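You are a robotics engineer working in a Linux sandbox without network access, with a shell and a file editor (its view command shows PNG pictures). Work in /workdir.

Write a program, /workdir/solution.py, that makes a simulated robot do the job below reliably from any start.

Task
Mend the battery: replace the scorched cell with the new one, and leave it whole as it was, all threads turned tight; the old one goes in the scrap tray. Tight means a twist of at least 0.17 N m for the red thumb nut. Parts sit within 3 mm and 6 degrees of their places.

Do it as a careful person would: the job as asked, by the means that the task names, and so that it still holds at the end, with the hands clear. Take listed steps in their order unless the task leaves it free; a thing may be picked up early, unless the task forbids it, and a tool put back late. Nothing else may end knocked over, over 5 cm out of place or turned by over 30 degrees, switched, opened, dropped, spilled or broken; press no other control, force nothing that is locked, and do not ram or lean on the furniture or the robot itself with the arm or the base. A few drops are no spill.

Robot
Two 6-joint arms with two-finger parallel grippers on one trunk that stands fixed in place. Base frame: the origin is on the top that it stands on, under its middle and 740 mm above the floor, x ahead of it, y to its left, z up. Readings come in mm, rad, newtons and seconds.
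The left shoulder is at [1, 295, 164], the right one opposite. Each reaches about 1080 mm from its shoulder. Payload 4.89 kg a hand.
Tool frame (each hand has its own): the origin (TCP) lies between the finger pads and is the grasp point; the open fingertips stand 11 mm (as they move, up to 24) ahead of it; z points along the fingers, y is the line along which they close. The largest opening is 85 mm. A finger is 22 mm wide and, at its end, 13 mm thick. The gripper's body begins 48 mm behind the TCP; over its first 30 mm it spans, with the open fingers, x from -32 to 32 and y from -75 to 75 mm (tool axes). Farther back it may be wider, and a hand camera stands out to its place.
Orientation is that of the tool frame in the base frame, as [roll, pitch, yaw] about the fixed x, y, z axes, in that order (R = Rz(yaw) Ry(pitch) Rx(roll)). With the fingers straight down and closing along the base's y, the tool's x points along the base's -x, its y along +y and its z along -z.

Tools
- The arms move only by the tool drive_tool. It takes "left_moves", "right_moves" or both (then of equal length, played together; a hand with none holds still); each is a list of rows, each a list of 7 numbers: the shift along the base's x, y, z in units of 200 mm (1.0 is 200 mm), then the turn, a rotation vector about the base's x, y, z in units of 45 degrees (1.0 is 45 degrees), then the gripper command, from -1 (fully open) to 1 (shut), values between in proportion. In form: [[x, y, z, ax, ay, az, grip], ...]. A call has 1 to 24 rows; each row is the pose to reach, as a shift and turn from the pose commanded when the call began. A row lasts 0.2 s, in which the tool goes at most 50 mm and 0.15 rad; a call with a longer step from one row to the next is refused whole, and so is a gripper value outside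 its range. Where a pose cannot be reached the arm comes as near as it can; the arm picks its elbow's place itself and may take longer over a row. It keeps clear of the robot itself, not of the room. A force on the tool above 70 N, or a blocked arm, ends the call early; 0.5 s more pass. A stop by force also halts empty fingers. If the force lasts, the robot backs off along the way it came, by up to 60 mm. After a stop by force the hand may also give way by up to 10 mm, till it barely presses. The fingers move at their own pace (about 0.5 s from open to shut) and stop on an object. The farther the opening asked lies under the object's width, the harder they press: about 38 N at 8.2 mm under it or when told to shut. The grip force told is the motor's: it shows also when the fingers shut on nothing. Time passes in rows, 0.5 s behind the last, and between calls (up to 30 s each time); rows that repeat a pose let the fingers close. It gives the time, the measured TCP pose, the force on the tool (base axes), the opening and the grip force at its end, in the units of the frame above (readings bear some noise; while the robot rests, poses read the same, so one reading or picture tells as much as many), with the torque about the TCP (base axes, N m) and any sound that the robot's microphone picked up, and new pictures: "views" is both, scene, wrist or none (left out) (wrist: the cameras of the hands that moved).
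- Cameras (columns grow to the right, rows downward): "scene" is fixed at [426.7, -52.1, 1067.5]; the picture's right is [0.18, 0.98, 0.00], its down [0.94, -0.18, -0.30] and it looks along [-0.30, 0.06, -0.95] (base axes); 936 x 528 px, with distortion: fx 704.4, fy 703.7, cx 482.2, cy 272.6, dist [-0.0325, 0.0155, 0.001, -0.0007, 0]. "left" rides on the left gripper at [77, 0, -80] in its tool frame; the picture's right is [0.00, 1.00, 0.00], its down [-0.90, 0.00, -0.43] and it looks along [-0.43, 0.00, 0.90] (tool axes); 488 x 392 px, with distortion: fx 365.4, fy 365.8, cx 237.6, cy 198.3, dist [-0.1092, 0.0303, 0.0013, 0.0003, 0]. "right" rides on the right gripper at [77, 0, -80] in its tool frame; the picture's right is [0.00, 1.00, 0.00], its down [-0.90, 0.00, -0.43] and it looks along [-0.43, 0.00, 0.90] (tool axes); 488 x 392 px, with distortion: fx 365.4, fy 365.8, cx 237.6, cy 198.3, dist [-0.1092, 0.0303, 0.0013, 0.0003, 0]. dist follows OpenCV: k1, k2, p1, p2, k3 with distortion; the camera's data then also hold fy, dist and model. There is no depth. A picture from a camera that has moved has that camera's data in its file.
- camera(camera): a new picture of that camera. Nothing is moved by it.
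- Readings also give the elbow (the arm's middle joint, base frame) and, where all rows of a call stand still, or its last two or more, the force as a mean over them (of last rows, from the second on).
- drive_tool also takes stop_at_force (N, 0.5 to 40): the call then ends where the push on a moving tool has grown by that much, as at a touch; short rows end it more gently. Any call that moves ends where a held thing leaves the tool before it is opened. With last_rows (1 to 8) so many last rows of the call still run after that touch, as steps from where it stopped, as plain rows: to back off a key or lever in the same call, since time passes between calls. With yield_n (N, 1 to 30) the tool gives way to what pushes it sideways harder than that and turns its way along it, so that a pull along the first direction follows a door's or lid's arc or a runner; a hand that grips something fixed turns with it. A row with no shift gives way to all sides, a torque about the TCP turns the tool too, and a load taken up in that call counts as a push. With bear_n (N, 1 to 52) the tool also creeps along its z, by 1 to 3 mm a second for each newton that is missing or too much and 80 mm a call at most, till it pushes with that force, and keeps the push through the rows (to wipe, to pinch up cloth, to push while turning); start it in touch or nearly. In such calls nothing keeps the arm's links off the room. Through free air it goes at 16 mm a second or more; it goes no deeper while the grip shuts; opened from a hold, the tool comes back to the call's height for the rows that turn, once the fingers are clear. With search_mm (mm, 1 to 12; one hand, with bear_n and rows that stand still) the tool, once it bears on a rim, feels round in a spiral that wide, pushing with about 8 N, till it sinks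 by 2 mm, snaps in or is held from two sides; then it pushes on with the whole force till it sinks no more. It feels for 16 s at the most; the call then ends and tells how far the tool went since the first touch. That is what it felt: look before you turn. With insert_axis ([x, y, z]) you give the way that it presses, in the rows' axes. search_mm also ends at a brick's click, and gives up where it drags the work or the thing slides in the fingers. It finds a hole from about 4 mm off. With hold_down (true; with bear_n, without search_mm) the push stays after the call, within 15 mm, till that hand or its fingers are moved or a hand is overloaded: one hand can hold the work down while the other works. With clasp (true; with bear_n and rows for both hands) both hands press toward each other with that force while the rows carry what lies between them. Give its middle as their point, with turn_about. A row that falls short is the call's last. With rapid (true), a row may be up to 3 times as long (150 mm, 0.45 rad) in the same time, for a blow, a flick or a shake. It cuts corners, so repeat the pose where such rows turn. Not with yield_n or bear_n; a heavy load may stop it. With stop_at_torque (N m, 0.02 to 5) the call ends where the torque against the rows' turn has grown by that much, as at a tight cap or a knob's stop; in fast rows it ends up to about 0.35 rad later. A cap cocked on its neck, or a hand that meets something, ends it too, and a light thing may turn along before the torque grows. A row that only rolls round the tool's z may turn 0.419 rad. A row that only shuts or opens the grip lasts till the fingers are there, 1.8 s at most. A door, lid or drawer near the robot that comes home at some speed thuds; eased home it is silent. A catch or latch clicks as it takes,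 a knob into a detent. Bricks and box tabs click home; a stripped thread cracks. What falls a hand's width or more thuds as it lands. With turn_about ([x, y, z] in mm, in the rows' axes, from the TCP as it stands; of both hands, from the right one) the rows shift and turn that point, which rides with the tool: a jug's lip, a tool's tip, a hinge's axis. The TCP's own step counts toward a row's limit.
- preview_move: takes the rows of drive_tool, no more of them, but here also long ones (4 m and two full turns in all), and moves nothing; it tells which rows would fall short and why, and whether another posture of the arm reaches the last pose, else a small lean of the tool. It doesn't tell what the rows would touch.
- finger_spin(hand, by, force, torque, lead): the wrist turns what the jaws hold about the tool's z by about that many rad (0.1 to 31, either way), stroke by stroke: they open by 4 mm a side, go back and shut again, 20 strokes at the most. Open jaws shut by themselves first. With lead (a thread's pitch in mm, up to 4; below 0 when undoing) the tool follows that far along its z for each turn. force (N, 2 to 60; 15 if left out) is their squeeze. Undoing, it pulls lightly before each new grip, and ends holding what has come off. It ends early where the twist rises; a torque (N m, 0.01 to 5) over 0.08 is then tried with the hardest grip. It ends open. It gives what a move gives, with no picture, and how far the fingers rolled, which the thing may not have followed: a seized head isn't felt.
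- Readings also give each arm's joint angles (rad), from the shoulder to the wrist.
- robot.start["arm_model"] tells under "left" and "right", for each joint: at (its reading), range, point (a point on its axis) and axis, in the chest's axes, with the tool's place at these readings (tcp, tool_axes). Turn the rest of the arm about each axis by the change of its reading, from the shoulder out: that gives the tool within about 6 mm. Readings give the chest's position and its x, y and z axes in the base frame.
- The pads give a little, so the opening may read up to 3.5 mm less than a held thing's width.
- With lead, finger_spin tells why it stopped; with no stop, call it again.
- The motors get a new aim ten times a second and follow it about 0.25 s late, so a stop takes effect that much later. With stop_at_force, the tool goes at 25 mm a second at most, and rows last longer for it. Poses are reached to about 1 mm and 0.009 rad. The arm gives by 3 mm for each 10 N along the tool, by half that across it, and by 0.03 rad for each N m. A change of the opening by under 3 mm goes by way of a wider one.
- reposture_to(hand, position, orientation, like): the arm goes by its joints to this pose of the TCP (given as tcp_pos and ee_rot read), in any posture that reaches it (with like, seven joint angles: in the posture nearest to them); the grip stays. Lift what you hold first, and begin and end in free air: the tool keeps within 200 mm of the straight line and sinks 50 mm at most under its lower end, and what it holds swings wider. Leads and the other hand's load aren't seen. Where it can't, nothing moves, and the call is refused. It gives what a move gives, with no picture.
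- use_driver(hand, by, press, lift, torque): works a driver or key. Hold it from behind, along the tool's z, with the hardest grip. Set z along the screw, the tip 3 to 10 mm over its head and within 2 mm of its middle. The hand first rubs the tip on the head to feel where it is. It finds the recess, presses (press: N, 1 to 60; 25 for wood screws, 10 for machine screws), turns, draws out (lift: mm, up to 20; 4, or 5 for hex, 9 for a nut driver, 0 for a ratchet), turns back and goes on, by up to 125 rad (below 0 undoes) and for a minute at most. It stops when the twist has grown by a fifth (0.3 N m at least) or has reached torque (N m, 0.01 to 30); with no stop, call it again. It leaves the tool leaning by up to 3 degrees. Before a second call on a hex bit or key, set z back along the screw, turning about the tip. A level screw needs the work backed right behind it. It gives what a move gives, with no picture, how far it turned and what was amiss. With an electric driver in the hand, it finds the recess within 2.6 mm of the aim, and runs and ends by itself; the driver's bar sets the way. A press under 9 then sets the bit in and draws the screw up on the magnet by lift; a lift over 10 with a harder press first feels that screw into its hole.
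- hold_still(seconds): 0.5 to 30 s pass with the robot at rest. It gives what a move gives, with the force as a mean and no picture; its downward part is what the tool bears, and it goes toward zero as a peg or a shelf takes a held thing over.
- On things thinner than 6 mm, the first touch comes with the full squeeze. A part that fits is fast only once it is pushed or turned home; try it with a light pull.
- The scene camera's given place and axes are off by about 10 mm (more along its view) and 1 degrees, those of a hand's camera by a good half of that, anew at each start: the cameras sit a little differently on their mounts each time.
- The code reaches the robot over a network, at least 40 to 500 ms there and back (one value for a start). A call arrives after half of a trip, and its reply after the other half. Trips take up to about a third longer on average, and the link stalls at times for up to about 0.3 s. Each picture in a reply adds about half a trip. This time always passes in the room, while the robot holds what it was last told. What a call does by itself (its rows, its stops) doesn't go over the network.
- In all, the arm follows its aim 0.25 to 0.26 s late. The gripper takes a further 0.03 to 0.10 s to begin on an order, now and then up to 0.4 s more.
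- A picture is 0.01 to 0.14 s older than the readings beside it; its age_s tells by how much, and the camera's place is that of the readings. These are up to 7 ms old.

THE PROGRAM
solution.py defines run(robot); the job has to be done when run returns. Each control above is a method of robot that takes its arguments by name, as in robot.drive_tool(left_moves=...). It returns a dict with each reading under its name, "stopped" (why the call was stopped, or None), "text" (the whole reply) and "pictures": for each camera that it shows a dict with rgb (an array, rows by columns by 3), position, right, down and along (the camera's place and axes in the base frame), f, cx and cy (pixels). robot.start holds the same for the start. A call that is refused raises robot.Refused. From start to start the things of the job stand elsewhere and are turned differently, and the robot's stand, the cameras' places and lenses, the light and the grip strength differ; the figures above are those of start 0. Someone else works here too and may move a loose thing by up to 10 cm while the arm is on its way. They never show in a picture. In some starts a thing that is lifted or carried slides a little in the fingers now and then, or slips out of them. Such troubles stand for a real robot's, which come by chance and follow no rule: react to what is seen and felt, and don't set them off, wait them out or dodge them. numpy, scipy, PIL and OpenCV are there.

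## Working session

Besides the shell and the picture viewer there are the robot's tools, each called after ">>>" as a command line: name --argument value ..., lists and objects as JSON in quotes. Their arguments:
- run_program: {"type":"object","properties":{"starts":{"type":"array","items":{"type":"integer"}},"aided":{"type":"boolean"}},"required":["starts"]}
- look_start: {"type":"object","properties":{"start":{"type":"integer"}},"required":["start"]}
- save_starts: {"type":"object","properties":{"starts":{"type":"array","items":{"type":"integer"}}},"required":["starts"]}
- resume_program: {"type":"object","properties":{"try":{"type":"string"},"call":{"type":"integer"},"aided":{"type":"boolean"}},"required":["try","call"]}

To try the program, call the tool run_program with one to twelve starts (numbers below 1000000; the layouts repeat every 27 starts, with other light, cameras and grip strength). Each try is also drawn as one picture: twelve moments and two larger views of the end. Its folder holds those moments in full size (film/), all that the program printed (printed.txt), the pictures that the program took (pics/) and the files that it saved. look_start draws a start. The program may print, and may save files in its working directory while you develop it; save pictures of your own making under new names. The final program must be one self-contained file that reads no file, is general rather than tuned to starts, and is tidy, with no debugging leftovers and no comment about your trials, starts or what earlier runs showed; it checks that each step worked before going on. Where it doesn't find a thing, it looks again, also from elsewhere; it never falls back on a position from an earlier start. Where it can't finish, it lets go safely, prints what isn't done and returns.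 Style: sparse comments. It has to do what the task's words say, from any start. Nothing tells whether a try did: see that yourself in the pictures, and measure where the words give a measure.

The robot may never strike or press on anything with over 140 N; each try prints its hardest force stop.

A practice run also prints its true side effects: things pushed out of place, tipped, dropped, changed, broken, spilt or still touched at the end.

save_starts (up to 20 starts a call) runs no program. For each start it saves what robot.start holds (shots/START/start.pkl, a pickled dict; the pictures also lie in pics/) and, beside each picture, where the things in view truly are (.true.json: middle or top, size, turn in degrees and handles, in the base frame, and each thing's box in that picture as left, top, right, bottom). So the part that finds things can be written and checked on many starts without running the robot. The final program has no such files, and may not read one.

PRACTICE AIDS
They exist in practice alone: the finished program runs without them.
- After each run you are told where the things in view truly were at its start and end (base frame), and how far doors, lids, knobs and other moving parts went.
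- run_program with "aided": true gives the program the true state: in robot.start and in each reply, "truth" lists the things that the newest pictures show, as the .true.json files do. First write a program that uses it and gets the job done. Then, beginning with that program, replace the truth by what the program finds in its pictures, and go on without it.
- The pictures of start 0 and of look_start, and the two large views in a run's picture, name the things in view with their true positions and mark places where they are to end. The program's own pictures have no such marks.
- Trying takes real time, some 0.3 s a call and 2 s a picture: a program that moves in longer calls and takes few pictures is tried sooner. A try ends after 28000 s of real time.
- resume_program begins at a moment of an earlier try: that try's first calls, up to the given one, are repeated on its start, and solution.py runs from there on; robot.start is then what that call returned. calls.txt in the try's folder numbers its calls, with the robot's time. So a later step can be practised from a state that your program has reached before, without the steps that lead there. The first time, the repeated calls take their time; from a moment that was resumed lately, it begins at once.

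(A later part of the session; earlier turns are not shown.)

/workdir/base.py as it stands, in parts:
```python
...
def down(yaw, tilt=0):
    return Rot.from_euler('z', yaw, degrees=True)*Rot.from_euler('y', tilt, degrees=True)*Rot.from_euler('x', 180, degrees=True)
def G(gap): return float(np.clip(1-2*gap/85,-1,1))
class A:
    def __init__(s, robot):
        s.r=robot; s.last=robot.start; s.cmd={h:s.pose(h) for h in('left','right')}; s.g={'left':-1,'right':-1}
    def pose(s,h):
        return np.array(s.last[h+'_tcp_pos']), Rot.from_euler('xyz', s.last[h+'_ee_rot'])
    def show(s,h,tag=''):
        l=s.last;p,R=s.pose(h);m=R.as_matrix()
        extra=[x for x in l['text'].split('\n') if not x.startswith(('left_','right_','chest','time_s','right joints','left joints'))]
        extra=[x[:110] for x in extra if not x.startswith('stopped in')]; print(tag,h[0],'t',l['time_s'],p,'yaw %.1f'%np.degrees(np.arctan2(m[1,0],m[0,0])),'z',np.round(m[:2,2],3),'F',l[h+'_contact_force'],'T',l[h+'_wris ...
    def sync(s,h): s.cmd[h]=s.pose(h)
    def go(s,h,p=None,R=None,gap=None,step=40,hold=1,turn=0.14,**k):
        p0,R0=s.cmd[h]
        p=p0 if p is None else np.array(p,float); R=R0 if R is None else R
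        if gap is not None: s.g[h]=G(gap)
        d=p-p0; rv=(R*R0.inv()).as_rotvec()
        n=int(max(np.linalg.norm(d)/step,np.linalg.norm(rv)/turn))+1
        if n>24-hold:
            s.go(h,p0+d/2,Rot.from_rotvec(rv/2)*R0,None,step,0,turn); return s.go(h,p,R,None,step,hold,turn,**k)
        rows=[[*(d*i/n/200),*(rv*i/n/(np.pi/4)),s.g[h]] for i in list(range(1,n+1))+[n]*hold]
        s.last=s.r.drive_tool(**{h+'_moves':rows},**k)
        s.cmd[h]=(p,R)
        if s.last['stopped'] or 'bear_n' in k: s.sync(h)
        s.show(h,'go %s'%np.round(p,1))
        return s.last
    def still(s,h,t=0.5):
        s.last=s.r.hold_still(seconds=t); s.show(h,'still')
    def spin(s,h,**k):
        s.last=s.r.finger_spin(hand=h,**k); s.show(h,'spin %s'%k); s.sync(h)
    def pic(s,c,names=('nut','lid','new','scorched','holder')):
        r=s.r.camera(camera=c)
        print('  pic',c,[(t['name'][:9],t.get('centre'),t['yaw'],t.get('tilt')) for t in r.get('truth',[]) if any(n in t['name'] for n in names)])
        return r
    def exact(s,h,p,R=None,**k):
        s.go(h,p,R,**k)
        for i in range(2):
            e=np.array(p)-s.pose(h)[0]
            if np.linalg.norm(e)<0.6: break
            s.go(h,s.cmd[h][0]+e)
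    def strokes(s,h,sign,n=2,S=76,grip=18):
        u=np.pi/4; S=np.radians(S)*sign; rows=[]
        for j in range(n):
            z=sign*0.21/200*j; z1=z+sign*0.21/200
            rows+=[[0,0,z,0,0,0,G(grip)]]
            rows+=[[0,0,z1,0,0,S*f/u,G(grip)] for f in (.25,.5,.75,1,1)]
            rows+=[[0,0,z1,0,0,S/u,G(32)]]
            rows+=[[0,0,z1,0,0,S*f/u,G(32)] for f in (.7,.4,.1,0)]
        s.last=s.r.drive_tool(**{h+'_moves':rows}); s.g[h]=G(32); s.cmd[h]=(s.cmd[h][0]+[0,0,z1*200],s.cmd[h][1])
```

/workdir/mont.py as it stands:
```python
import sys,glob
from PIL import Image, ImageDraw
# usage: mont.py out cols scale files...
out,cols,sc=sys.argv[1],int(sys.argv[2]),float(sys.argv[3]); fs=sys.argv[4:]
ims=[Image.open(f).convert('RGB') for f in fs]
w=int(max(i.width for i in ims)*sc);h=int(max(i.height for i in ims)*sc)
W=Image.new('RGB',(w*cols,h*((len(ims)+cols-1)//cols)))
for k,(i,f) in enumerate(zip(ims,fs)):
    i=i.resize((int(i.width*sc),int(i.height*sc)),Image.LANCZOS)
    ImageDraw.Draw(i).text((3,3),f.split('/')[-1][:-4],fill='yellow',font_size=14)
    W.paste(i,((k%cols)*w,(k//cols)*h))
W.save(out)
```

```bash
cd /workdir; python3 - <<'E'
s=open('base.py').read()
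a=s.index("    def go(s"); b=s.index("    def still(")
s=s[:a]+'''    def go(s,h,p=None,R=None,gap=None,step=40,hold=1,turn=0.14,**k):
        p0,R0=s.cmd[h]
        p=p0 if p is None else np.array(p,float); R=R0 if R is None else R
        if gap is not None: s.g[h]=G(gap)
        d=p-p0; rv=(R*R0.inv()).as_rotvec()
        n=int(max(np.linalg.norm(d)/step,np.linalg.norm(rv)/turn))+1
        fr=[i/n for i in range(1,n+1)]+[1]*hold; f0=0
        for c in range(0,len(fr),24):
            s.n+=1
            if s.n>160 or s.last['time_s']-s.t0>400: raise RuntimeError('budget')
            part=fr[c:c+24]
            rows=[[*(d*(f-f0)/200),*(rv*(f-f0)/(np.pi/4)),s.g[h]] for f in part]; f0=part[-1]
            s.last=s.r.drive_tool(**{h+'_moves':rows},**k)
            if s.last['stopped']: break
        s.cmd[h]=(p,R)
        if s.last['stopped'] or 'bear_n' in k: s.cmd[h]=(s.pose(h)[0],R)
        s.show(h,'go %s'%np.round(p,1))
        if s.last['stopped'] and not k: raise RuntimeError('unexpected stop')
        return s.last['stopped']
'''+s[b:]
s=s.replace("s.r=robot;","s.r=robot; s.n=0; s.t0=robot.start['time_s'];")
s=s.replace("s.g[h]=G(32); s.cmd[h]","s.g[h]=G(32); assert not s.last['stopped']; s.cmd[h]")
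open('base.py','w').write(s)
E
cat base.py > solution.py; cat >> solution.py <<'E'
def run(robot):
    a=A(robot);h='right'
    a.exact(h,[130,-120,116.],down(-128),gap=33)
    a.go(h,gap=18,hold=0)
    assert not a.go(h,[130,-120,140],step=4,stop_at_force=2.5)
    a.go(h,[260,-160,140],down(-90))
    a.go(h,[260,-160,32])
    a.go(h,[260,-160,20],step=2,stop_at_force=3)
    a.go(h,gap=36,hold=0)
    a.go(h,[260,-160,80]); a.pic(h)
    a.go(h,[260,-160,150])
    a.go(h,[130,-40,150],down(-128))
    a.exact(h,[130,-40,110],gap=33,step=15)
    for i in range(16): a.strokes(h,1)
    a.show(h)
    a.go(h,gap=18,hold=0)
    assert not a.go(h,[130,-40,140],step=4,stop_at_force=2.5)
    a.go(h,[260,-100,140],down(-90))
    a.go(h,[260,-100,32])
    a.go(h,[260,-100,20],step=2,stop_at_force=3)
    a.go(h,gap=36,hold=0)
    a.go(h,[260,-100,150])
    a.go(h,[130,-80,150],down(-90),gap=30); a.pic(h)
    a.exact(h,[130,-80,111],step=15)
    a.go(h,gap=5,hold=0); a.pic(h)
    assert not a.go(h,[130,-80,150],step=4,stop_at_force=4); a.still(h,1); a.pic(h)
    a.go(h,[240,20,150]); 
    a.go(h,[240,20,42]); 
    a.go(h,[240,20,25],step=2,stop_at_force=3)
    a.go(h,gap=40,hold=0)
    a.go(h,[240,20,150],gap=85); a.pic(h)
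    a.go(h,[130,-80,150]); a.pic(h)
    a.go(h,[130,-60,135],down(0)); a.pic(h)
    a.go(h,[200,-60,110],down(0,30)); a.pic(h)
    a.go(h,[154,-32,135],down(-20)); a.pic(h)
E
```

```text
(no output)
```

>>> resume_program --try "runs/006_start0" --call 128 --aided true

```text
start 0: the program ran to its end; ended at 362 s after 60 calls; force stops 0; side effects: none; picture: runs/008_start0/film.png
truly, at the start (base frame, mm): green cell middle [154.0, -128.0, 45.0], turned 90.0 degrees; green cell middle [154.0, -104.0, 45.0], turned 90.0 degrees; green cell middle [154.0, -80.0, 45.0], turned 90.0 degrees; green cell middle [154.0, -56.0, 45.0], turned 90.0 degrees; new cell middle [157.0, -239.0, 33.0], turned -81.0 degrees; orange pack lid middle [130.0, -80.0, 91.0], turned 90.0 degrees; red thumb nut middle [130.0, -120.0, 92.0], turned 90.0 degrees; red thumb nut middle [130.0, -40.0, 92.0], turned 90.0 degrees; scorched cell middle [154.0, -32.0, 45.0], turned 90.0 degrees; scrap tray top [28.0, 147.0, 4.0], turned -79.0 degrees
truly, at the end (base frame, mm): green cell middle [154.0, -128.0, 45.0], turned 90.0 degrees; green cell middle [154.0, -104.0, 45.0], turned 89.0 degrees; green cell middle [154.0, -80.0, 45.0], turned 89.0 degrees; green cell middle [154.0, -55.0, 45.0], turned 90.0 degrees; new cell middle [157.0, -239.0, 33.0], turned -81.0 degrees; green cell middle [106.0, -128.0, 45.0], turned 89.0 degrees; green cell middle [106.0, -104.0, 45.0], turned 90.0 degrees; green cell middle [106.0, -80.0, 45.0], turned 90.0 degrees; green cell middle [106.0, -55.0, 45.0], turned 90.0 degrees; green cell middle [106.0, -31.0, 45.0], turned 90.0 degrees; orange pack lid middle [240.0, 19.0, 17.0], turned 90.0 degrees; red thumb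 nut middle [259.0, -160.0, 8.0], turned 175.0 degrees; red thumb nut middle [261.0, -100.0, 8.0], turned 49.0 degrees; scorched cell middle [154.0, -31.0, 45.0], turned 90.0 degrees; scrap tray top [28.0, 147.0, 4.0], turned -79.0 degrees; cell holder middle [130.0, -79.0, 54.0], turned 90.0 degrees
p 14.1 32.1 | 
go [240.  20.  25.] r t 350.8 [239.7  19.   40. ] yaw -89.9 z [-0.006 -0.002] F [0.5, 0.0, -0.5] T [-0.04, 0.03, 0.01] gap 14.1 31.6 | stopped in row 3 (right hand): the force on the tool changed by as much as was asked; the 
go [239.7  19.   40. ] r t 351.8 [239.7  19.   39.9] yaw -89.9 z [-0.006 -0.002] F [1.2, 0.4, 0.2] T [0.03, 0.01, -0.02] gap 40.1 0.1 | 
go [240.  20. 150.] r t 353.2 [240.4  21.4 149.8] yaw -89.9 z [-0.006 -0.   ] F [-1.2, -0.7, -0.6] T [0.0, 0.01, 0.03] gap 85.0 0.0 | 
  pic right [('new cell', [157.0, -239.0, 33.0], -81.0, 0), ('orange pa', [240.0, 19.0, 17.0], 90.0, 5), ('red thumb', [259.0, -160.0, 8.0], 175.0, 0), ('red thumb', [261.0, -100.0, 8.0], 49.0, 0), ('scorched ', [154.0, -31.0, 45.0], 90.0, 0), ('cell hold', [130.0, -79.0, 54.0], 90.0, 0)]
go [130. -80. 150.] r t 354.9 [130.7 -80.7 149.1] yaw -89.9 z [-0.006 -0.002] F [-0.8, -1.0, -1.3] T [-0.03, 0.01, 0.01] gap 85.0 0.1 | 
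  pic right [('new cell', [157.0, -239.0, 33.0], -81.0, 0), ('orange pa', [240.0, 19.0, 17.0], 90.0, 5), ('red thumb', [259.0, -160.0, 8.0], 175.0, 0), ('red thumb', [261.0, -100.0, 8.0], 49.0, 0), ('scorched ', [154.0, -31.0, 45.0], 90.0, 0), ('cell hold', [130.0, -79.0, 54.0], 90.0, 0)]
go [130. -60. 135.] r t 358.2 [130.5 -59.6 134.4] yaw -0.1 z [ 0.002 -0.007] F [0.5, -0.6, -0.1] T [-0.01, -0.04, 0.02] gap 85.0 0.1 | 
  pic right [('new cell', [157.0, -239.0, 33.0], -81.0, 0), ('orange pa', [240.0, 19.0, 17.0], 90.0, 5), ('red thumb', [259.0, -160.0, 8.0], 175.0, 0), ('red thumb', [261.0, -100.0, 8.0], 49.0, 0), ('scorched ', [154.0, -31.0, 45.0], 90.0, 0), ('cell hold', [130.0, -79.0, 54.0], 90.0, 0)]
go [200. -60. 110.] r t 359.9 [199.1 -59.8 108.6] yaw 0.2 z [-0.501  0.004] F [0.2, 0.7, -0.4] T [0.0, 0.0, -0.02] gap 85.0 0.0 | 
  pic right [('new cell', [157.0, -239.0, 33.0], -81.0, 0), ('orange pa', [240.0, 19.0, 17.0], 90.0, 5), ('red thumb', [259.0, -160.0, 8.0], 175.0, 0), ('red thumb', [261.0, -100.0, 8.0], 49.0, 0), ('scorched ', [154.0, -31.0, 45.0], 90.0, 0), ('cell hold', [130.0, -79.0, 54.0], 90.0, 0)]
go [154. -32. 135.] r t 361.9 [152.7 -31.  134.4] yaw -19.9 z [0.003 0.003] F [-1.2, -0.2, -0.3] T [0.03, 0.0, 0.01] gap 85.0 0.1 | 
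  pic right [('new cell', [157.0, -239.0, 33.0], -81.0, 0), ('orange pa', [240.0, 19.0, 17.0], 90.0, 5), ('red thumb', [259.0, -160.0, 8.0], 175.0, 0), ('red thumb', [261.0, -100.0, 8.0], 49.0, 0), ('scorched ', [154.0, -31.0, 45.0], 90.0, 0), ('cell hold', [130.0, -79.0, 54.0], 90.0, 0)]
```

```bash
cd /workdir; d=$(ls -d runs/* | tail -1); tail -1 $d/calls.txt; grep -E 'stopped|still|gap 1' $d/printed.txt | cut -c1-150 | head -12; python3 mont.py v/a.png 3 1.25 $(ls $d/pics/*right.png | tail -9)
```

```text
188 361.9 s camera
go [ 260. -160.   20.] r t 218.7 [ 259.5 -159.3   26. ] yaw -89.9 z [-0.002 -0.002] F [-0.8, 0.3, -0.4] T [0.02, -0.01, -0.01] gap 25.0 22.5 | stopped
go [ 260. -100.   20.] r t 334.4 [ 261.2 -100.    25.4] yaw -89.9 z [-0.006 -0.002] F [0.4, 0.3, 0.2] T [0.0, -0.02, 0.04] gap 24.4 21.9 | stopped in 
go [130.3 -79.5 111.3] r t 342.0 [129.6 -79.9 111.4] yaw -89.9 z [-0.004 -0.002] F [0.1, 0.5, 0.0] T [0.03, -0.05, 0.0] gap 14.1 32.1 | 
go [130. -80. 150.] r t 344.9 [129.5 -80.3 149.4] yaw -89.9 z [-0.006 -0.002] F [-0.6, 0.8, -0.5] T [0.01, 0.04, -0.01] gap 14.1 32.1 | 
still r t 346.5 [129.5 -80.3 149.4] yaw -89.9 z [-0.006 -0.002] F [0.4, 0.1, -0.6] T [-0.02, -0.01, 0.02] gap 14.1 32.0 | 
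go [240.  20. 150.] r t 348.2 [240.5  20.9 148.6] yaw -89.9 z [-0.004 -0.002] F [-0.3, 0.1, -1.3] T [0.01, -0.02, -0.01] gap 14.1 31.5 | 
go [240.  20.  42.] r t 349.6 [240.5  18.3  43.4] yaw -89.9 z [-0.004 -0.002] F [-0.5, -0.4, -0.9] T [0.01, 0.02, 0.03] gap 14.1 32.1 | 
go [240.  20.  25.] r t 350.8 [239.7  19.   40. ] yaw -89.9 z [-0.006 -0.002] F [0.5, 0.0, -0.5] T [-0.04, 0.03, 0.01] gap 14.1 31.6 | stopped in row 
```

View /workdir/v/a.png

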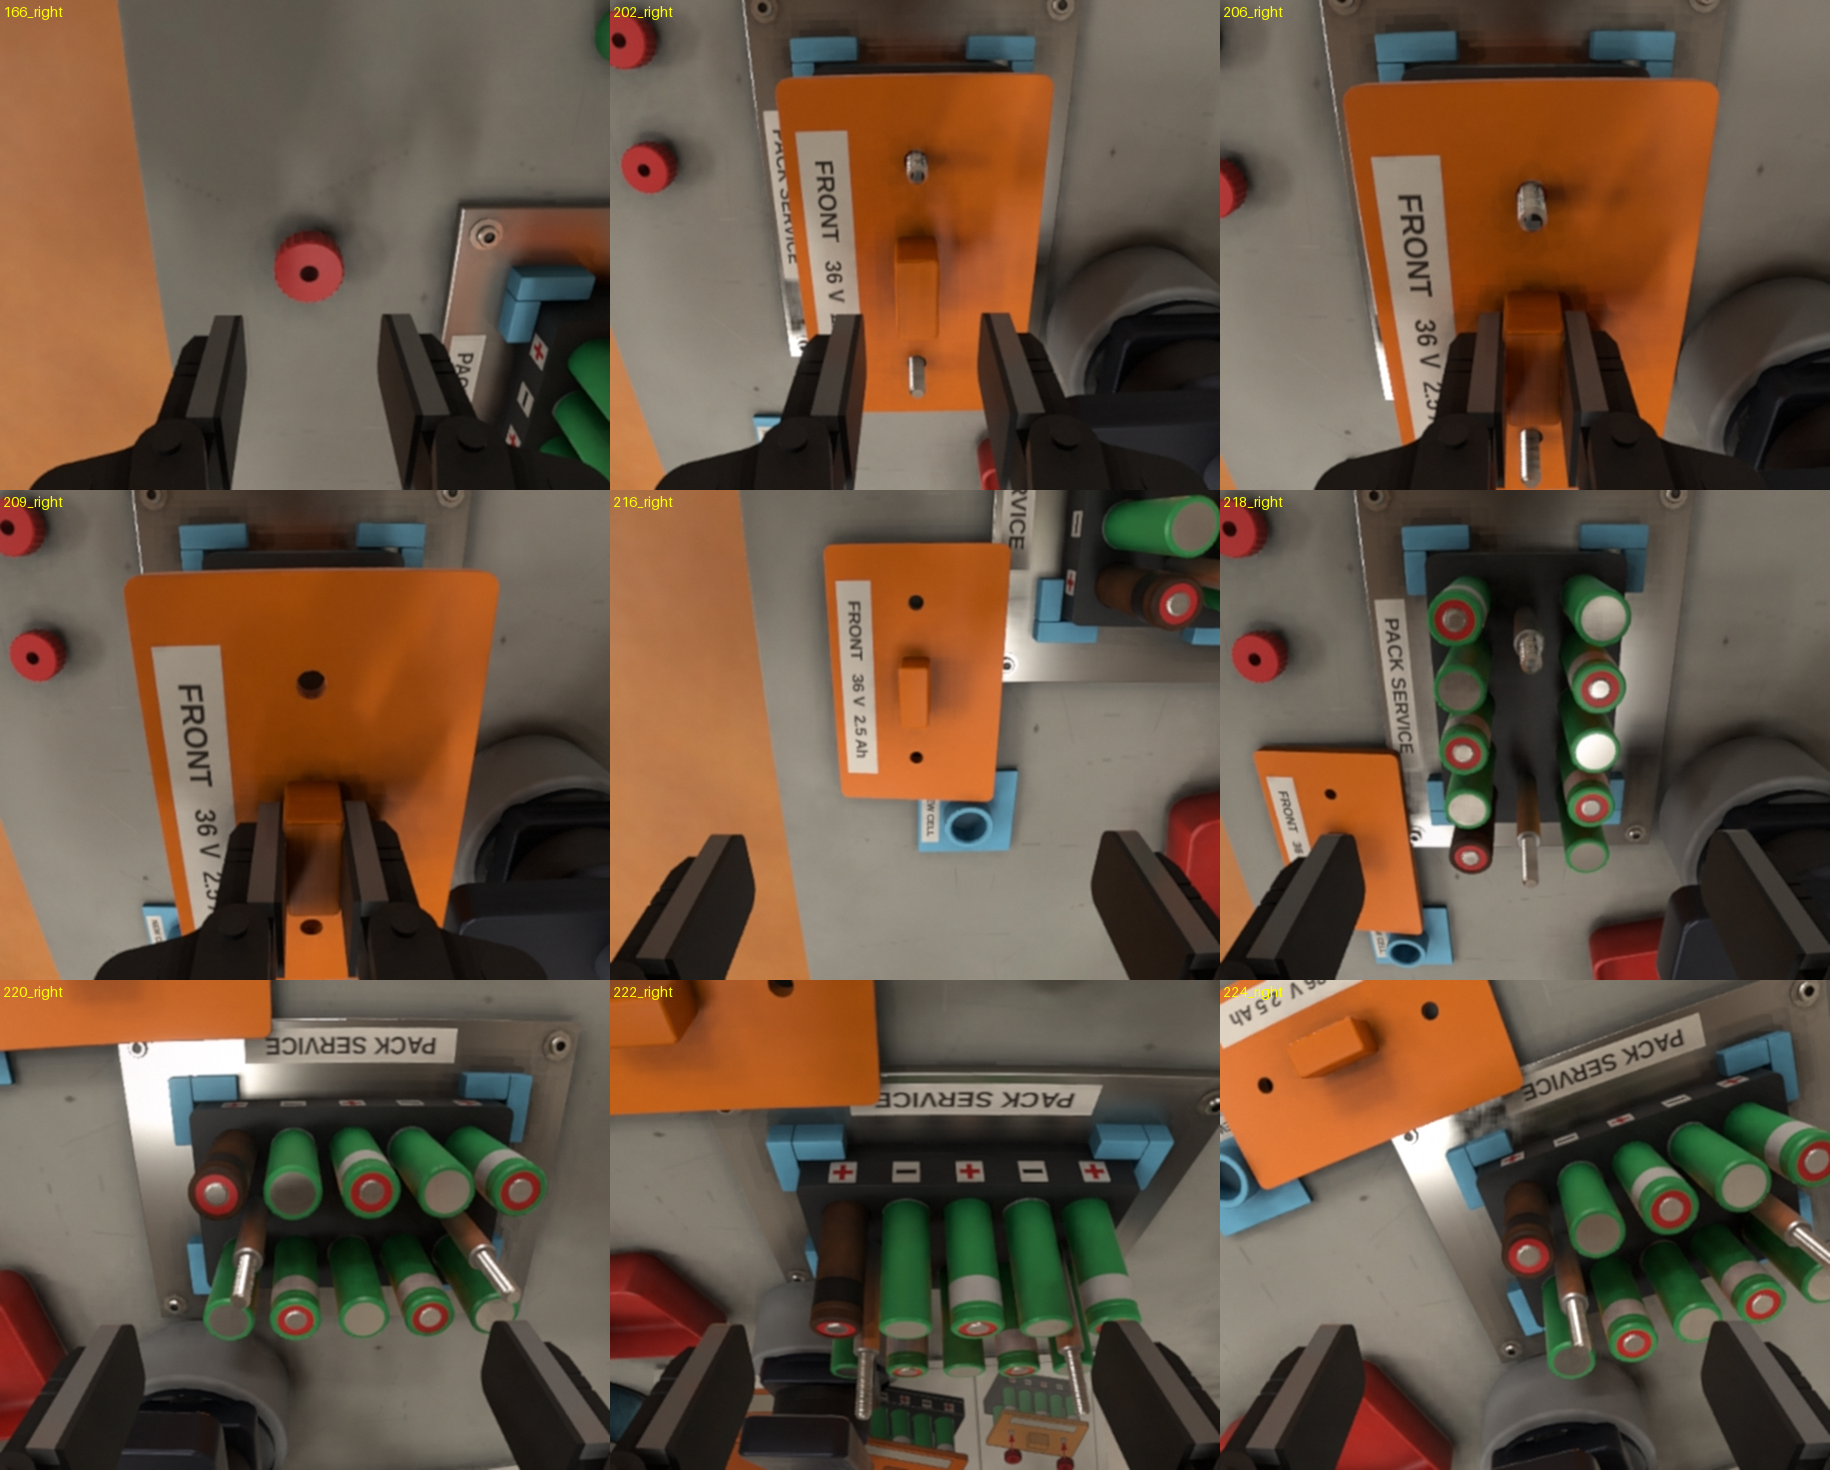

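```bash
cd /workdir
cat base.py > solution.py; cat >> solution.py <<'E'
def run(robot):
    a=A(robot);h='right'
    R=down(-115); x=R.apply([1,0,0]); c=np.array([154,-31.4,0])-3*x
    a.go(h,c+[0,0,140],R,gap=28)
    a.exact(h,c+[0,0,110])
    assert not a.go(h,a.cmd[h][0]-[0,0,30],step=4,stop_at_force=3)
    a.pic(h,('scorched',))
    a.go(h,gap=10,hold=0)
    a.pic(h,('scorched',))
    p=a.cmd[h][0].copy()
    for dz in (2,5,10,15,25):
        assert not a.go(h,p+[0,0,dz],step=3,hold=3,stop_at_force=5)
    a.pic(h,('scorched','holder'))
    a.go(h,p+[0,0,25])
    for off in ([0,0],[1,0],[2,0],[0,2],[0,3],[3,0]):
        a.exact(h,c+[*off,105])
        print('OFF',off)
        a.go(h,a.cmd[h][0]-[0,0,28],step=2,stop_at_force=4)
        a.go(h,a.cmd[h][0]*[1,1,0]+[0,0,105],step=8)
    a.go(h,c+[30,0,130]); a.pic(h,('scorched','holder'))
    a.go(h,[200,60,170]); a.pic(h,('scorched','holder'))
    p0,R0=a.cmd[h]
    def pv(p,R):
        r=robot.preview_move(right_moves=[[*((np.array(p)-p0)/200),*((R*R0.inv()).as_rotvec()/(np.pi/4)),a.g[h]]])
        return r['text'][:170]
    for p in ([28,147,80],[10,146,80],[14,138,80],[11,225,80],[55,55,70],[173,284,70],[87,-264,70],[157,-239,70],[-21,-182,70],[75,-190,70],[250,-300,30],[80,-170,110],[80,-90,110]):
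        print('PV',p,pv(p,down(-90)),'||',pv(p,down(0))[:100])
    a.go(h,[154,-10,170],down(0)); a.pic(h,('scorched','holder'))
    a.go(h,[200,-10,130],down(-20)); a.pic(h,('scorched','holder'))
E
```

```text
(no output)
```

>>> resume_program --try "runs/008_start0" --call 188 --aided true

```text
start 0: the program crashed; ended at 369 s after 4 calls; force stops 0; side effects: none; picture: runs/009_start0/film.png
truly, at the start (base frame, mm): green cell middle [154.0, -128.0, 45.0], turned 90.0 degrees; green cell middle [154.0, -104.0, 45.0], turned 90.0 degrees; green cell middle [154.0, -80.0, 45.0], turned 90.0 degrees; green cell middle [154.0, -56.0, 45.0], turned 90.0 degrees; new cell middle [157.0, -239.0, 33.0], turned -81.0 degrees; orange pack lid middle [130.0, -80.0, 91.0], turned 90.0 degrees; red thumb nut middle [130.0, -120.0, 92.0], turned 90.0 degrees; red thumb nut middle [130.0, -40.0, 92.0], turned 90.0 degrees; scorched cell middle [154.0, -32.0, 45.0], turned 90.0 degrees; scrap tray top [28.0, 147.0, 4.0], turned -79.0 degrees
truly, at the end (base frame, mm): green cell middle [154.0, -127.0, 44.0], turned 90.0 degrees; green cell middle [154.0, -103.0, 44.0], turned 89.0 degrees; green cell middle [154.0, -79.0, 44.0], turned 89.0 degrees; green cell middle [154.0, -55.0, 44.0], turned 89.0 degrees; green cell middle [106.0, -128.0, 44.0], turned 90.0 degrees; green cell middle [105.0, -103.0, 44.0], turned 90.0 degrees; green cell middle [105.0, -79.0, 44.0], turned 91.0 degrees; green cell middle [105.0, -55.0, 44.0], turned 91.0 degrees; green cell middle [106.0, -31.0, 44.0], turned 90.0 degrees; orange pack lid middle [240.0, 19.0, 17.0], turned 90.0 degrees; red thumb nut middle [259.0, -160.0, 8.0], turned 175.0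 degrees; red thumb nut middle [261.0, -100.0, 8.0], turned 49.0 degrees; scorched cell middle [154.0, -31.0, 44.0], turned 89.0 degrees; scrap tray top [28.0, 147.0, 4.0], turned -79.0 degrees; cell holder middle [130.0, -79.0, 53.0], turned 90.0 degrees; scrap tray middle [28.0, 147.0, 15.0], turned -79.0 degrees
go [155.3 -28.7 140. ] r t 364.9 [156.1 -29.4 139.8] yaw -115.3 z [-0.004  0.004] F [-0.4, 1.3, -0.2] T [0.02, -0.02, 0.01] gap 28.5 0.1 | 
go [155.3 -28.7 110. ] r t 365.9 [156.5 -28.  110. ] yaw -115.2 z [-0.004  0.004] F [0.4, 0.7, -0.3] T [-0.01, 0.02, 0.01] gap 28.5 0.0 | 
go [154.  -29.4 110. ] r t 366.9 [155.5 -28.9 110.1] yaw -115.2 z [-0.004  0.004] F [-0.6, 0.5, 0.0] T [0.0, 0.04, -0.01] gap 28.5 0.1 | 
go [154.  -29.4  80. ] r t 369.2 [155.3 -29.5  84.6] yaw -115.2 z [-0.004  0.004] F [-0.1, -0.7, -0.8] T [0.0, 0.0, -0.04] gap 28.5 0.1 | stopped in row 9 (right hand): the force on the tool changed by as much as was asked; the 
Traceback (most recent call last):
  File "solution.py", line 64, in run
    assert not a.go(h,a.cmd[h][0]-[0,0,30],step=4,stop_at_force=3)
           ^^^^^^^^^^^^^^^^^^^^^^^^^^^^^^^^^^^^^^^^^^^^^^^^^^^^^^^
AssertionError
```

```bash
cd /workdir; d=$(ls -d runs/* | tail -1); tail -1 $d/calls.txt; sed 's/T \[[^]]*\]//; s/yaw [^ ]* z \[[^]]*\]//' $d/printed.txt > v/p.txt; head -16 v/p.txt | cut -c1-120;  grep -A1 OFF v/p.txt | grep -v '^--' | cut -c1-120|head -12; grep PV v/p.txt | head -13; python3 mont.py v/a.png 4 1 $(ls $d/pics/*right.png | tail -7)
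```

```text
192 369.2 s drive_tool
go [155.3 -28.7 140. ] r t 364.9 [156.1 -29.4 139.8]  F [-0.4, 1.3, -0.2]  gap 28.5 0.1 | 
go [155.3 -28.7 110. ] r t 365.9 [156.5 -28.  110. ]  F [0.4, 0.7, -0.3]  gap 28.5 0.0 | 
go [154.  -29.4 110. ] r t 366.9 [155.5 -28.9 110.1]  F [-0.6, 0.5, 0.0]  gap 28.5 0.1 | 
go [154.  -29.4  80. ] r t 369.2 [155.3 -29.5  84.6]  F [-0.1, -0.7, -0.8]  gap 28.5 0.1 | stopped in row 9 (right hand)
Traceback (most recent call last):
  File "solution.py", line 64, in run
    assert not a.go(h,a.cmd[h][0]-[0,0,30],step=4,stop_at_force=3)
           ^^^^^^^^^^^^^^^^^^^^^^^^^^^^^^^^^^^^^^^^^^^^^^^^^^^^^^^
AssertionError
```

View /workdir/v/a.png

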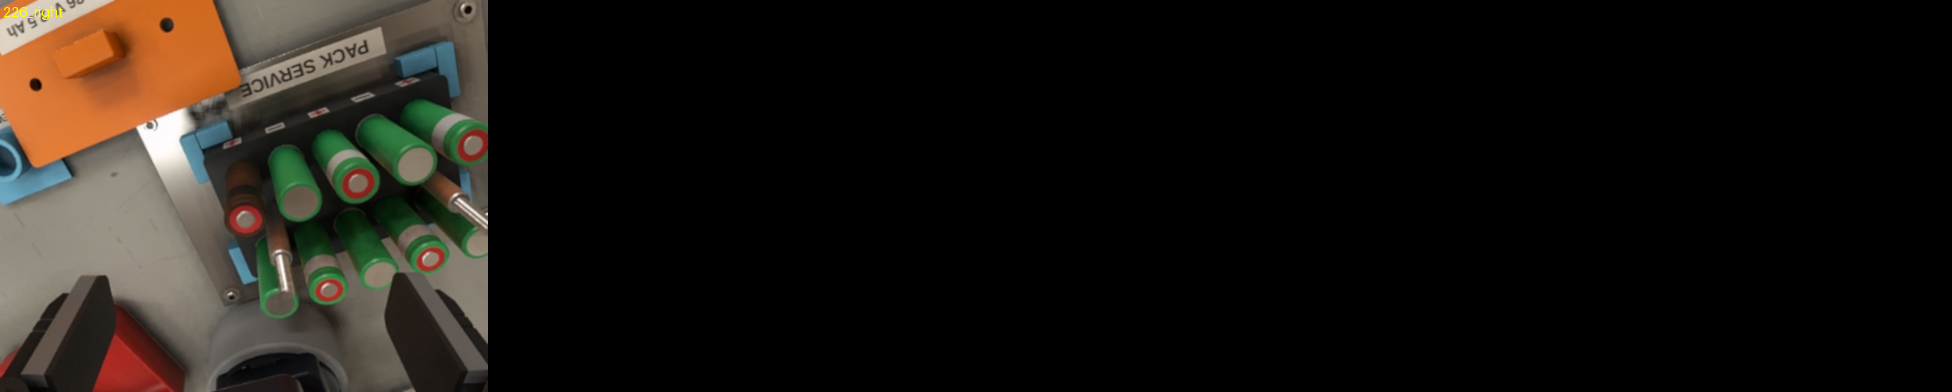

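```bash
cd /workdir; python3 - <<'E'
s=open('solution.py').read()
s=s.replace("R=down(-115); x=R.apply([1,0,0]); c=np.array([154,-31.4,0])-3*x","R=down(-125); x=R.apply([1,0,0]); c=np.array([154,-31.4,0])-3.5*x")
s=s.replace("    assert not a.go(h,a.cmd[h][0]-[0,0,30],step=4,stop_at_force=3)\n","    a.go(h,a.cmd[h][0]-[0,0,34],step=4,stop_at_force=3)\n    a.exact(h,c+[0,0,87])\n")
s=s.replace("[*off,105]","[*off,112]").replace("+[0,0,105]","+[0,0,112]")
open('solution.py','w').write(s)
E
```

```text
(no output)
```

>>> resume_program --try "runs/008_start0" --call 188 --aided true

```text
start 0: the program ran to its end; ended at 425 s after 76 calls; force stops 0; side effects: bp scorched is still touched; picture: runs/010_start0/film.png
truly, at the start (base frame, mm): green cell middle [154.0, -128.0, 45.0], turned 90.0 degrees; green cell middle [154.0, -104.0, 45.0], turned 90.0 degrees; green cell middle [154.0, -80.0, 45.0], turned 90.0 degrees; green cell middle [154.0, -56.0, 45.0], turned 90.0 degrees; new cell middle [157.0, -239.0, 33.0], turned -81.0 degrees; orange pack lid middle [130.0, -80.0, 91.0], turned 90.0 degrees; red thumb nut middle [130.0, -120.0, 92.0], turned 90.0 degrees; red thumb nut middle [130.0, -40.0, 92.0], turned 90.0 degrees; scorched cell middle [154.0, -32.0, 45.0], turned 90.0 degrees; scrap tray top [28.0, 147.0, 4.0], turned -79.0 degrees
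truly, at the end (base frame, mm): green cell middle [154.0, -127.0, 45.0], turned 90.0 degrees; green cell middle [154.0, -103.0, 45.0], turned 89.0 degrees; green cell middle [154.0, -79.0, 45.0], turned 89.0 degrees; green cell middle [154.0, -55.0, 45.0], turned 89.0 degrees; green cell middle [106.0, -127.0, 45.0], turned 90.0 degrees; green cell middle [106.0, -103.0, 45.0], turned 90.0 degrees; green cell middle [106.0, -79.0, 45.0], turned 91.0 degrees; green cell middle [106.0, -55.0, 45.0], turned 90.0 degrees; green cell middle [106.0, -31.0, 45.0], turned 90.0 degrees; orange pack lid middle [240.0, 19.0, 17.0], turned 90.0 degrees; red thumb nut middle [259.0, -160.0, 8.0], turned 175.0 degrees; red thumb nut middle [261.0, -100.0, 8.0], turned 49.0 degrees; scorched cell middle [202.0, -10.0, 88.0], turned -166.0 degrees; scrap tray top [28.0, 147.0, 4.0], turned -79.0 degrees; cell holder middle [130.0, -79.0, 54.0], turned 90.0 degrees; scrap tray middle [28.0, 147.0, 15.0], turned -79.0 degrees
087 rad; no clear posture reaches the last pose from here; it does  || right hand would fall short: row 1 (row 1: the arm would meet the robot's body; short by 30.0 mm and
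PV [14, 138, 80] right hand would fall short: row 1 (row 1: the arm would meet the robot's body; short by 30.0 mm and 0.087 rad; no clear posture reaches the last pose from here; it does  || right hand would fall short: row 1 (row 1: the arm would meet the robot's body; short by 27.0 mm and
PV [11, 225, 80] right hand would fall short: row 1 (row 1: the arm would meet the other arm; short by 88.0 mm and 0.192 rad; no clear posture reaches the last pose from here) || right hand would fall short: row 1 (row 1: the arm would meet the other arm; short by 91.0 mm and 0.
PV [55, 55, 70] every row is in reach || every row is in reach
PV [173, 284, 70] right hand would fall short: row 1 (row 1: the arm would meet the other arm; short by 60.0 mm and 0.157 rad; no clear posture reaches the last pose from here; it does wit || right hand would fall short: row 1 (row 1: the arm would meet the other arm; short by 59.0 mm and 0.
PV [87, -264, 70] right hand would fall short: row 1 (row 1: the arm would meet the robot's body; short by 35.0 mm and 0.052 rad; no clear posture reaches the last pose from here; it does  || right hand would fall short: row 1 (row 1: the arm would meet the robot's body; short by 35.0 mm and
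PV [157, -239, 70] every row is in reach || every row is in reach
PV [-21, -182, 70] every row is in reach || every row is in reach
PV [75, -190, 70] every row is in reach || every row is in reach
PV [250, -300, 30] right hand would fall short: row 1 (row 1: the arm would meet the robot's body; short by 44.0 mm and 0.07 rad; no clear posture reaches the last pose from here; it does w || right hand would fall short: row 1 (row 1: the arm would meet the robot's body; short by 40.0 mm and
PV [80, -170, 110] every row is in reach || every row is in reach
PV [80, -90, 110] every row is in reach || every row is in reach
go [154. -10. 170.] r t 423.6 [153.4  -8.8 171.2] yaw -0.3 z [-0.    -0.006] F [0.4, 0.1, -0.2] T [0.05, 0.02, -0.01] gap 17.9 32.4 | 
  pic right [('scorched ', [156.0, -9.0, 129.0], -147.0, 0), ('cell hold', [130.0, -79.0, 54.0], 90.0, 0)]
go [200. -10. 130.] r t 425.3 [199.9  -9.2 129.6] yaw -20.2 z [-0.003 -0.003] F [0.2, -0.5, -0.8] T [0.0, -0.03, 0.01] gap 17.9 33.0 | 
  pic right [('scorched ', [202.0, -10.0, 88.0], -166.0, 0), ('cell hold', [130.0, -79.0, 54.0], 90.0, 0)]
```

```bash
cd /workdir; d=$(ls -d runs/* | tail -1); tail -1 $d/calls.txt; sed 's/T \[[^]]*\]//; s/yaw [^ ]* z \[[^]]*\]//' $d/printed.txt > v/p.txt; head -16 v/p.txt | cut -c1-120;  grep -A1 OFF v/p.txt | grep -v '^--' | cut -c1-120|head -12; grep PV v/p.txt | head -13; python3 mont.py v/a.png 4 1 $(ls $d/pics/*right.png | tail -7)
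```

```text
264 425.3 s camera
go [156.  -28.5 140. ] r t 365.3 [157.  -28.7 139.1]  F [-0.4, -0.3, -0.2]  gap 28.3 0.2 | 
go [156.  -28.5 110. ] r t 366.3 [157.1 -27.9 109.8]  F [0.1, 0.3, -0.2]  gap 28.3 0.1 | 
go [154.9 -29.2 110.2] r t 367.2 [156.  -28.6 109.9]  F [-0.1, -0.6, -0.8]  gap 28.3 0.1 | 
go [154.9 -29.2  76.2] r t 369.8 [155.7 -29.5  76. ]  F [-0.5, 0.6, 0.0]  gap 28.3 0.0 | 
go [156.  -28.5  87. ] r t 370.8 [157.  -28.5  86.7]  F [-0.6, -0.1, -0.8]  gap 28.3 0.0 | 
go [155.  -28.6  87.3] r t 371.8 [156.2 -28.   86.7]  F [0.1, -0.4, -0.5]  gap 28.3 0.0 | 
go [154.8 -29.1  87.6] r t 372.8 [155.  -28.9  86.8]  F [0.2, 0.2, -0.5]  gap 28.3 0.0 | 
  pic right [('scorched ', [154.0, -31.0, 45.0], 89.0, 0)]
go [154.8 -29.1  87.6] r t 373.9 [155.1 -28.9  86.8]  F [-0.5, -0.3, 0.3]  gap 17.9 32.7 | 
  pic right [('scorched ', [154.0, -31.0, 45.0], 89.0, 1)]
go [154.8 -29.1  89.6] r t 375.4 [155.8 -29.1  88.5]  F [-0.6, 0.1, -0.2]  gap 17.9 32.7 | 
go [154.8 -29.1  92.6] r t 377.0 [155.7 -28.9  91.9]  F [-0.7, -0.1, -0.4]  gap 17.9 33.2 | 
go [154.8 -29.1  97.6] r t 378.6 [155.8 -29.5  96.6]  F [-0.2, 0.7, -0.3]  gap 17.9 32.9 | 
go [154.8 -29.1 102.6] r t 380.1 [155.8 -29.5 101.3]  F [0.8, -0.9, -0.3]  gap 17.9 33.1 | 
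go [154.8 -29.1 112.6] r t 382.1 [155.7 -29.3 112.1]  F [0.5, -0.6, -0.3]  gap 17.9 31.8 | 
  pic right [('scorched ', [155.0, -31.0, 70.0], 89.0, 0), ('cell hold', [130.0, -79.0, 54.0], 90.0, 0)]
OFF [0, 0]
go [155.1 -28.4  84.1] r t 387.3 [155.9 -28.6 101.5]  F [-0.9, 0.2, -0.3]  gap 17.9 33.1 | stopped in row 8 (right hand)
OFF [1, 0]
go [157.2 -28.8  82.8] r t 393.3 [157.3 -28.5 102.4]  F [-0.1, 0.2, 0.0]  gap 17.9 32.9 | stopped in row 6 (right hand):
OFF [2, 0]
go [158.3 -28.4  84.1] r t 399.4 [158.4 -28.3 102.5]  F [0.4, 0.2, -0.3]  gap 17.9 32.8 | stopped in row 7 (right hand):
OFF [0, 2]
go [156.  -26.6  84.9] r t 404.6 [156.1 -26.  102.5]  F [0.4, -0.5, -0.4]  gap 17.9 32.6 | stopped in row 8 (right hand)
OFF [0, 3]
go [156.  -25.5  84. ] r t 408.8 [156.  -25.8 102.6]  F [0.3, -0.5, 0.6]  gap 17.9 32.8 | stopped in row 7 (right hand):
OFF [3, 0]
go [159.7 -28.6  84.5] r t 413.9 [159.5 -29.6 102.5]  F [-0.3, 0.2, 0.5]  gap 17.9 33.0 | stopped in row 7 (right hand):
PV [28, 147, 80] right hand would fall short: row 1 (row 1: the arm would meet the robot's body; short by 10.0 mm and 0.035 rad; no clear posture reaches the last pose from here; it does  || right hand would fall short: row 1 (row 1: the arm would meet the robot's body; short by 9.0 mm and 
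PV [10, 146, 80] right hand would fall short: row 1 (row 1: the arm would meet the robot's body; short by 32.0 mm and 0.087 rad; no clear posture reaches the last pose from here; it does  || right hand would fall short: row 1 (row 1: the arm would meet the robot's body; short by 30.0 mm and
PV [14, 138, 80] right hand would fall short: row 1 (row 1: the arm would meet the robot's body; short by 30.0 mm and 0.087 rad; no clear posture reaches the last pose from here; it does  || right hand would fall short: row 1 (row 1: the arm would meet the robot's body; short by 27.0 mm and
PV [11, 225, 80] right hand would fall short: row 1 (row 1: the arm would meet the other arm; short by 88.0 mm and 0.192 rad; no clear posture reaches the last pose from here) || right hand would fall short: row 1 (row 1: the arm would meet the other arm; short by 91.0 mm and 0.
PV [55, 55, 70] every row is in reach || every row is in reach
PV [173, 284, 70] right hand would fall short: row 1 (row 1: the arm would meet the other arm; short by 60.0 mm and 0.157 rad; no clear posture reaches the last pose from here; it does wit || right hand would fall short: row 1 (row 1: the arm would meet the other arm; short by 59.0 mm and 0.
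PV [87, -264, 70] right hand would fall short: row 1 (row 1: the arm would meet the robot's body; short by 35.0 mm and 0.052 rad; no clear posture reaches the last pose from here; it does  || right hand would fall short: row 1 (row 1: the arm would meet the robot's body; short by 35.0 mm and
PV [157, -239, 70] every row is in reach || every row is in reach
PV [-21, -182, 70] every row is in reach || every row is in reach
PV [75, -190, 70] every row is in reach || every row is in reach
PV [250, -300, 30] right hand would fall short: row 1 (row 1: the arm would meet the robot's body; short by 44.0 mm and 0.07 rad; no clear posture reaches the last pose from here; it does w || right hand would fall short: row 1 (row 1: the arm would meet the robot's body; short by 40.0 mm and
PV [80, -170, 110] every row is in reach || every row is in reach
PV [80, -90, 110] every row is in reach || every row is in reach
```

View /workdir/v/a.png

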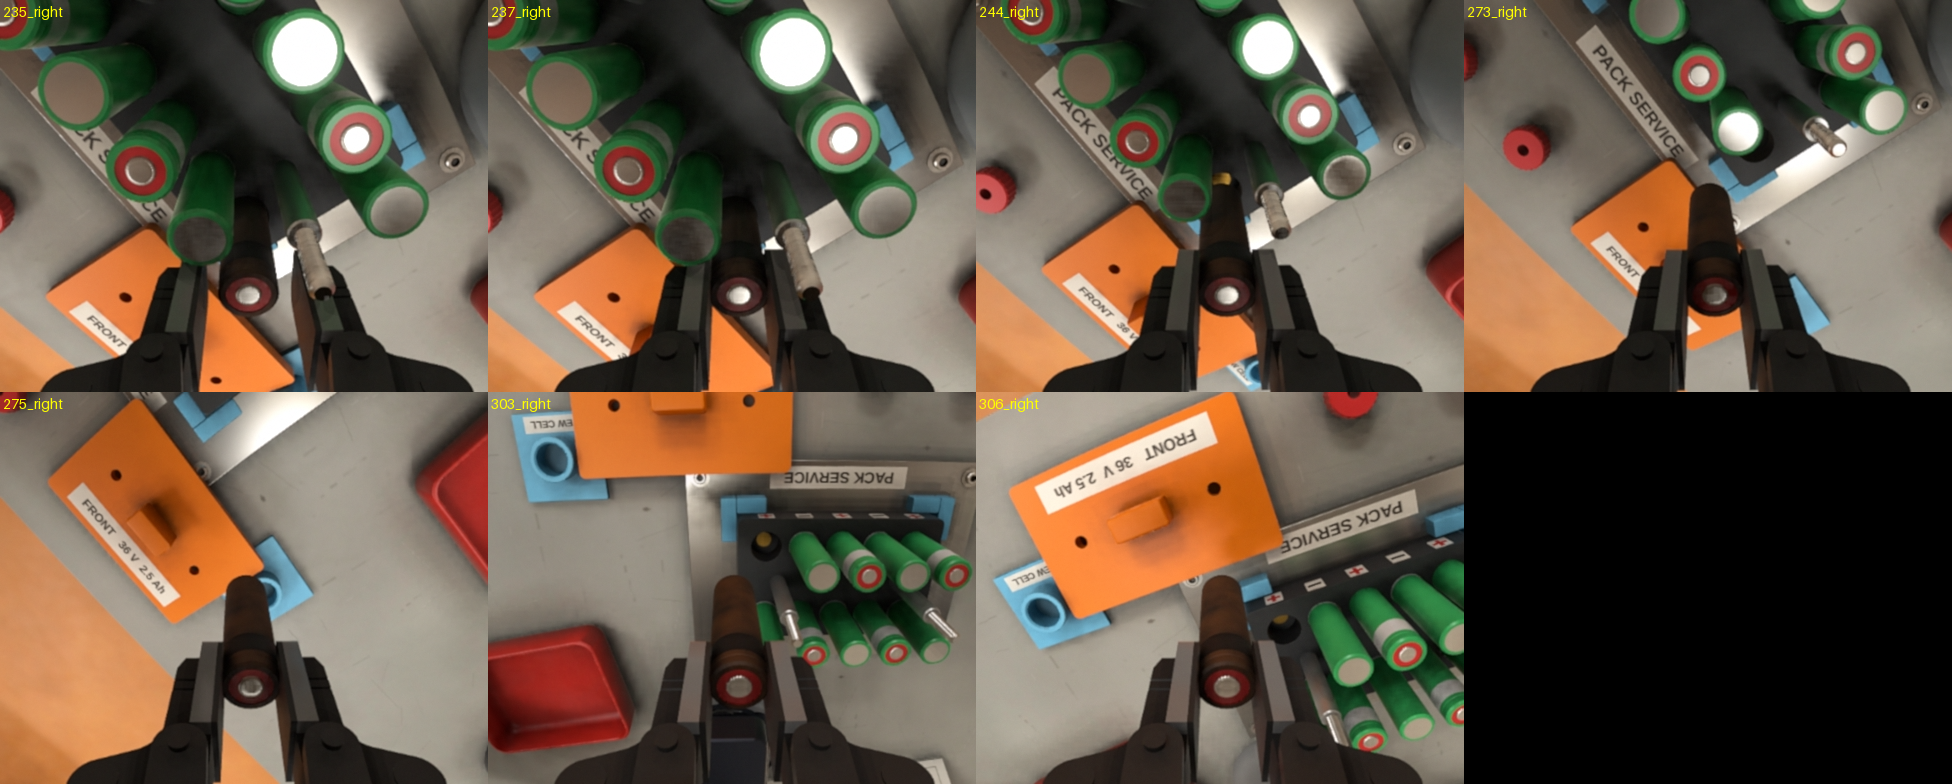

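```bash
cd /workdir
cat base.py > solution.py; cat >> solution.py <<'E'
def run(robot):
    a=A(robot);h='right'
    R=down(-125); x=R.apply([1,0,0]); c=np.array([154,-31.4,0])-3.5*x
    a.go(h,c+[0,0,140],R,gap=28)
    a.exact(h,c+[0,0,110])
    a.exact(h,c+[0,0,82],step=8)
    a.go(h,gap=9,hold=0)
    c=a.pose(h)[0]*[1,1,0]
    a.go(h,c+[0,0,104],step=8)
    for off in ([1,0],[0,2],[-2,2.5]):
        a.exact(h,c+[*off,101])
        print('OFF',off)
        a.go(h,a.cmd[h][0]-[0,0,22],step=2,stop_at_force=3)
        a.go(h,bear_n=8,search_mm=5)
        print('TEXT',[x for x in a.last['text'].split('\n') if not x.startswith(('left_','right_','chest','time_s','right joints','left joints'))])
        a.go(h,a.cmd[h][0]*[1,1,0]+[0,0,104],step=4,stop_at_force=5)
    a.exact(h,c+[1,0,101])
    a.go(h,a.cmd[h][0]-[0,0,22],step=2,stop_at_force=3)
    a.go(h,bear_n=8,search_mm=5)
    a.go(h,gap=28,hold=0); a.pic(h,('scorched','holder'))
    a.go(h,a.cmd[h][0]*[1,1,0]+[0,0,150],step=10)
    print('LID')
    a.go(h,[240,19,150],down(-90),gap=30)
    a.exact(h,[241,19,41]); a.go(h,gap=5,hold=0)
    a.go(h,[240,19,150]); a.go(h,[130,-79.5,150]); r=a.pic(h,('lid','holder'))
    t={t['name']:t for t in r['truth']}
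    d=np.array(t['orange pack lid']['centre'])-a.pose(h)[0]; c=np.array([130,-79.3,91])-d
    for off in ([0,0],[1.5,0],[0,2.5]):
        a.exact(h,c+[*off,29])
        print('OFF',off)
        a.go(h,a.cmd[h][0]-[0,0,33],step=2,stop_at_force=3)
        if a.pose(h)[0][2]>c[2]+10: a.go(h,bear_n=8,search_mm=5)
        a.go(h,a.cmd[h][0]*[1,1,0]+[0,0,c[2]+30],step=4,stop_at_force=5)
    a.pic(h,('lid','holder'))
E
```

```text
(no output)
```

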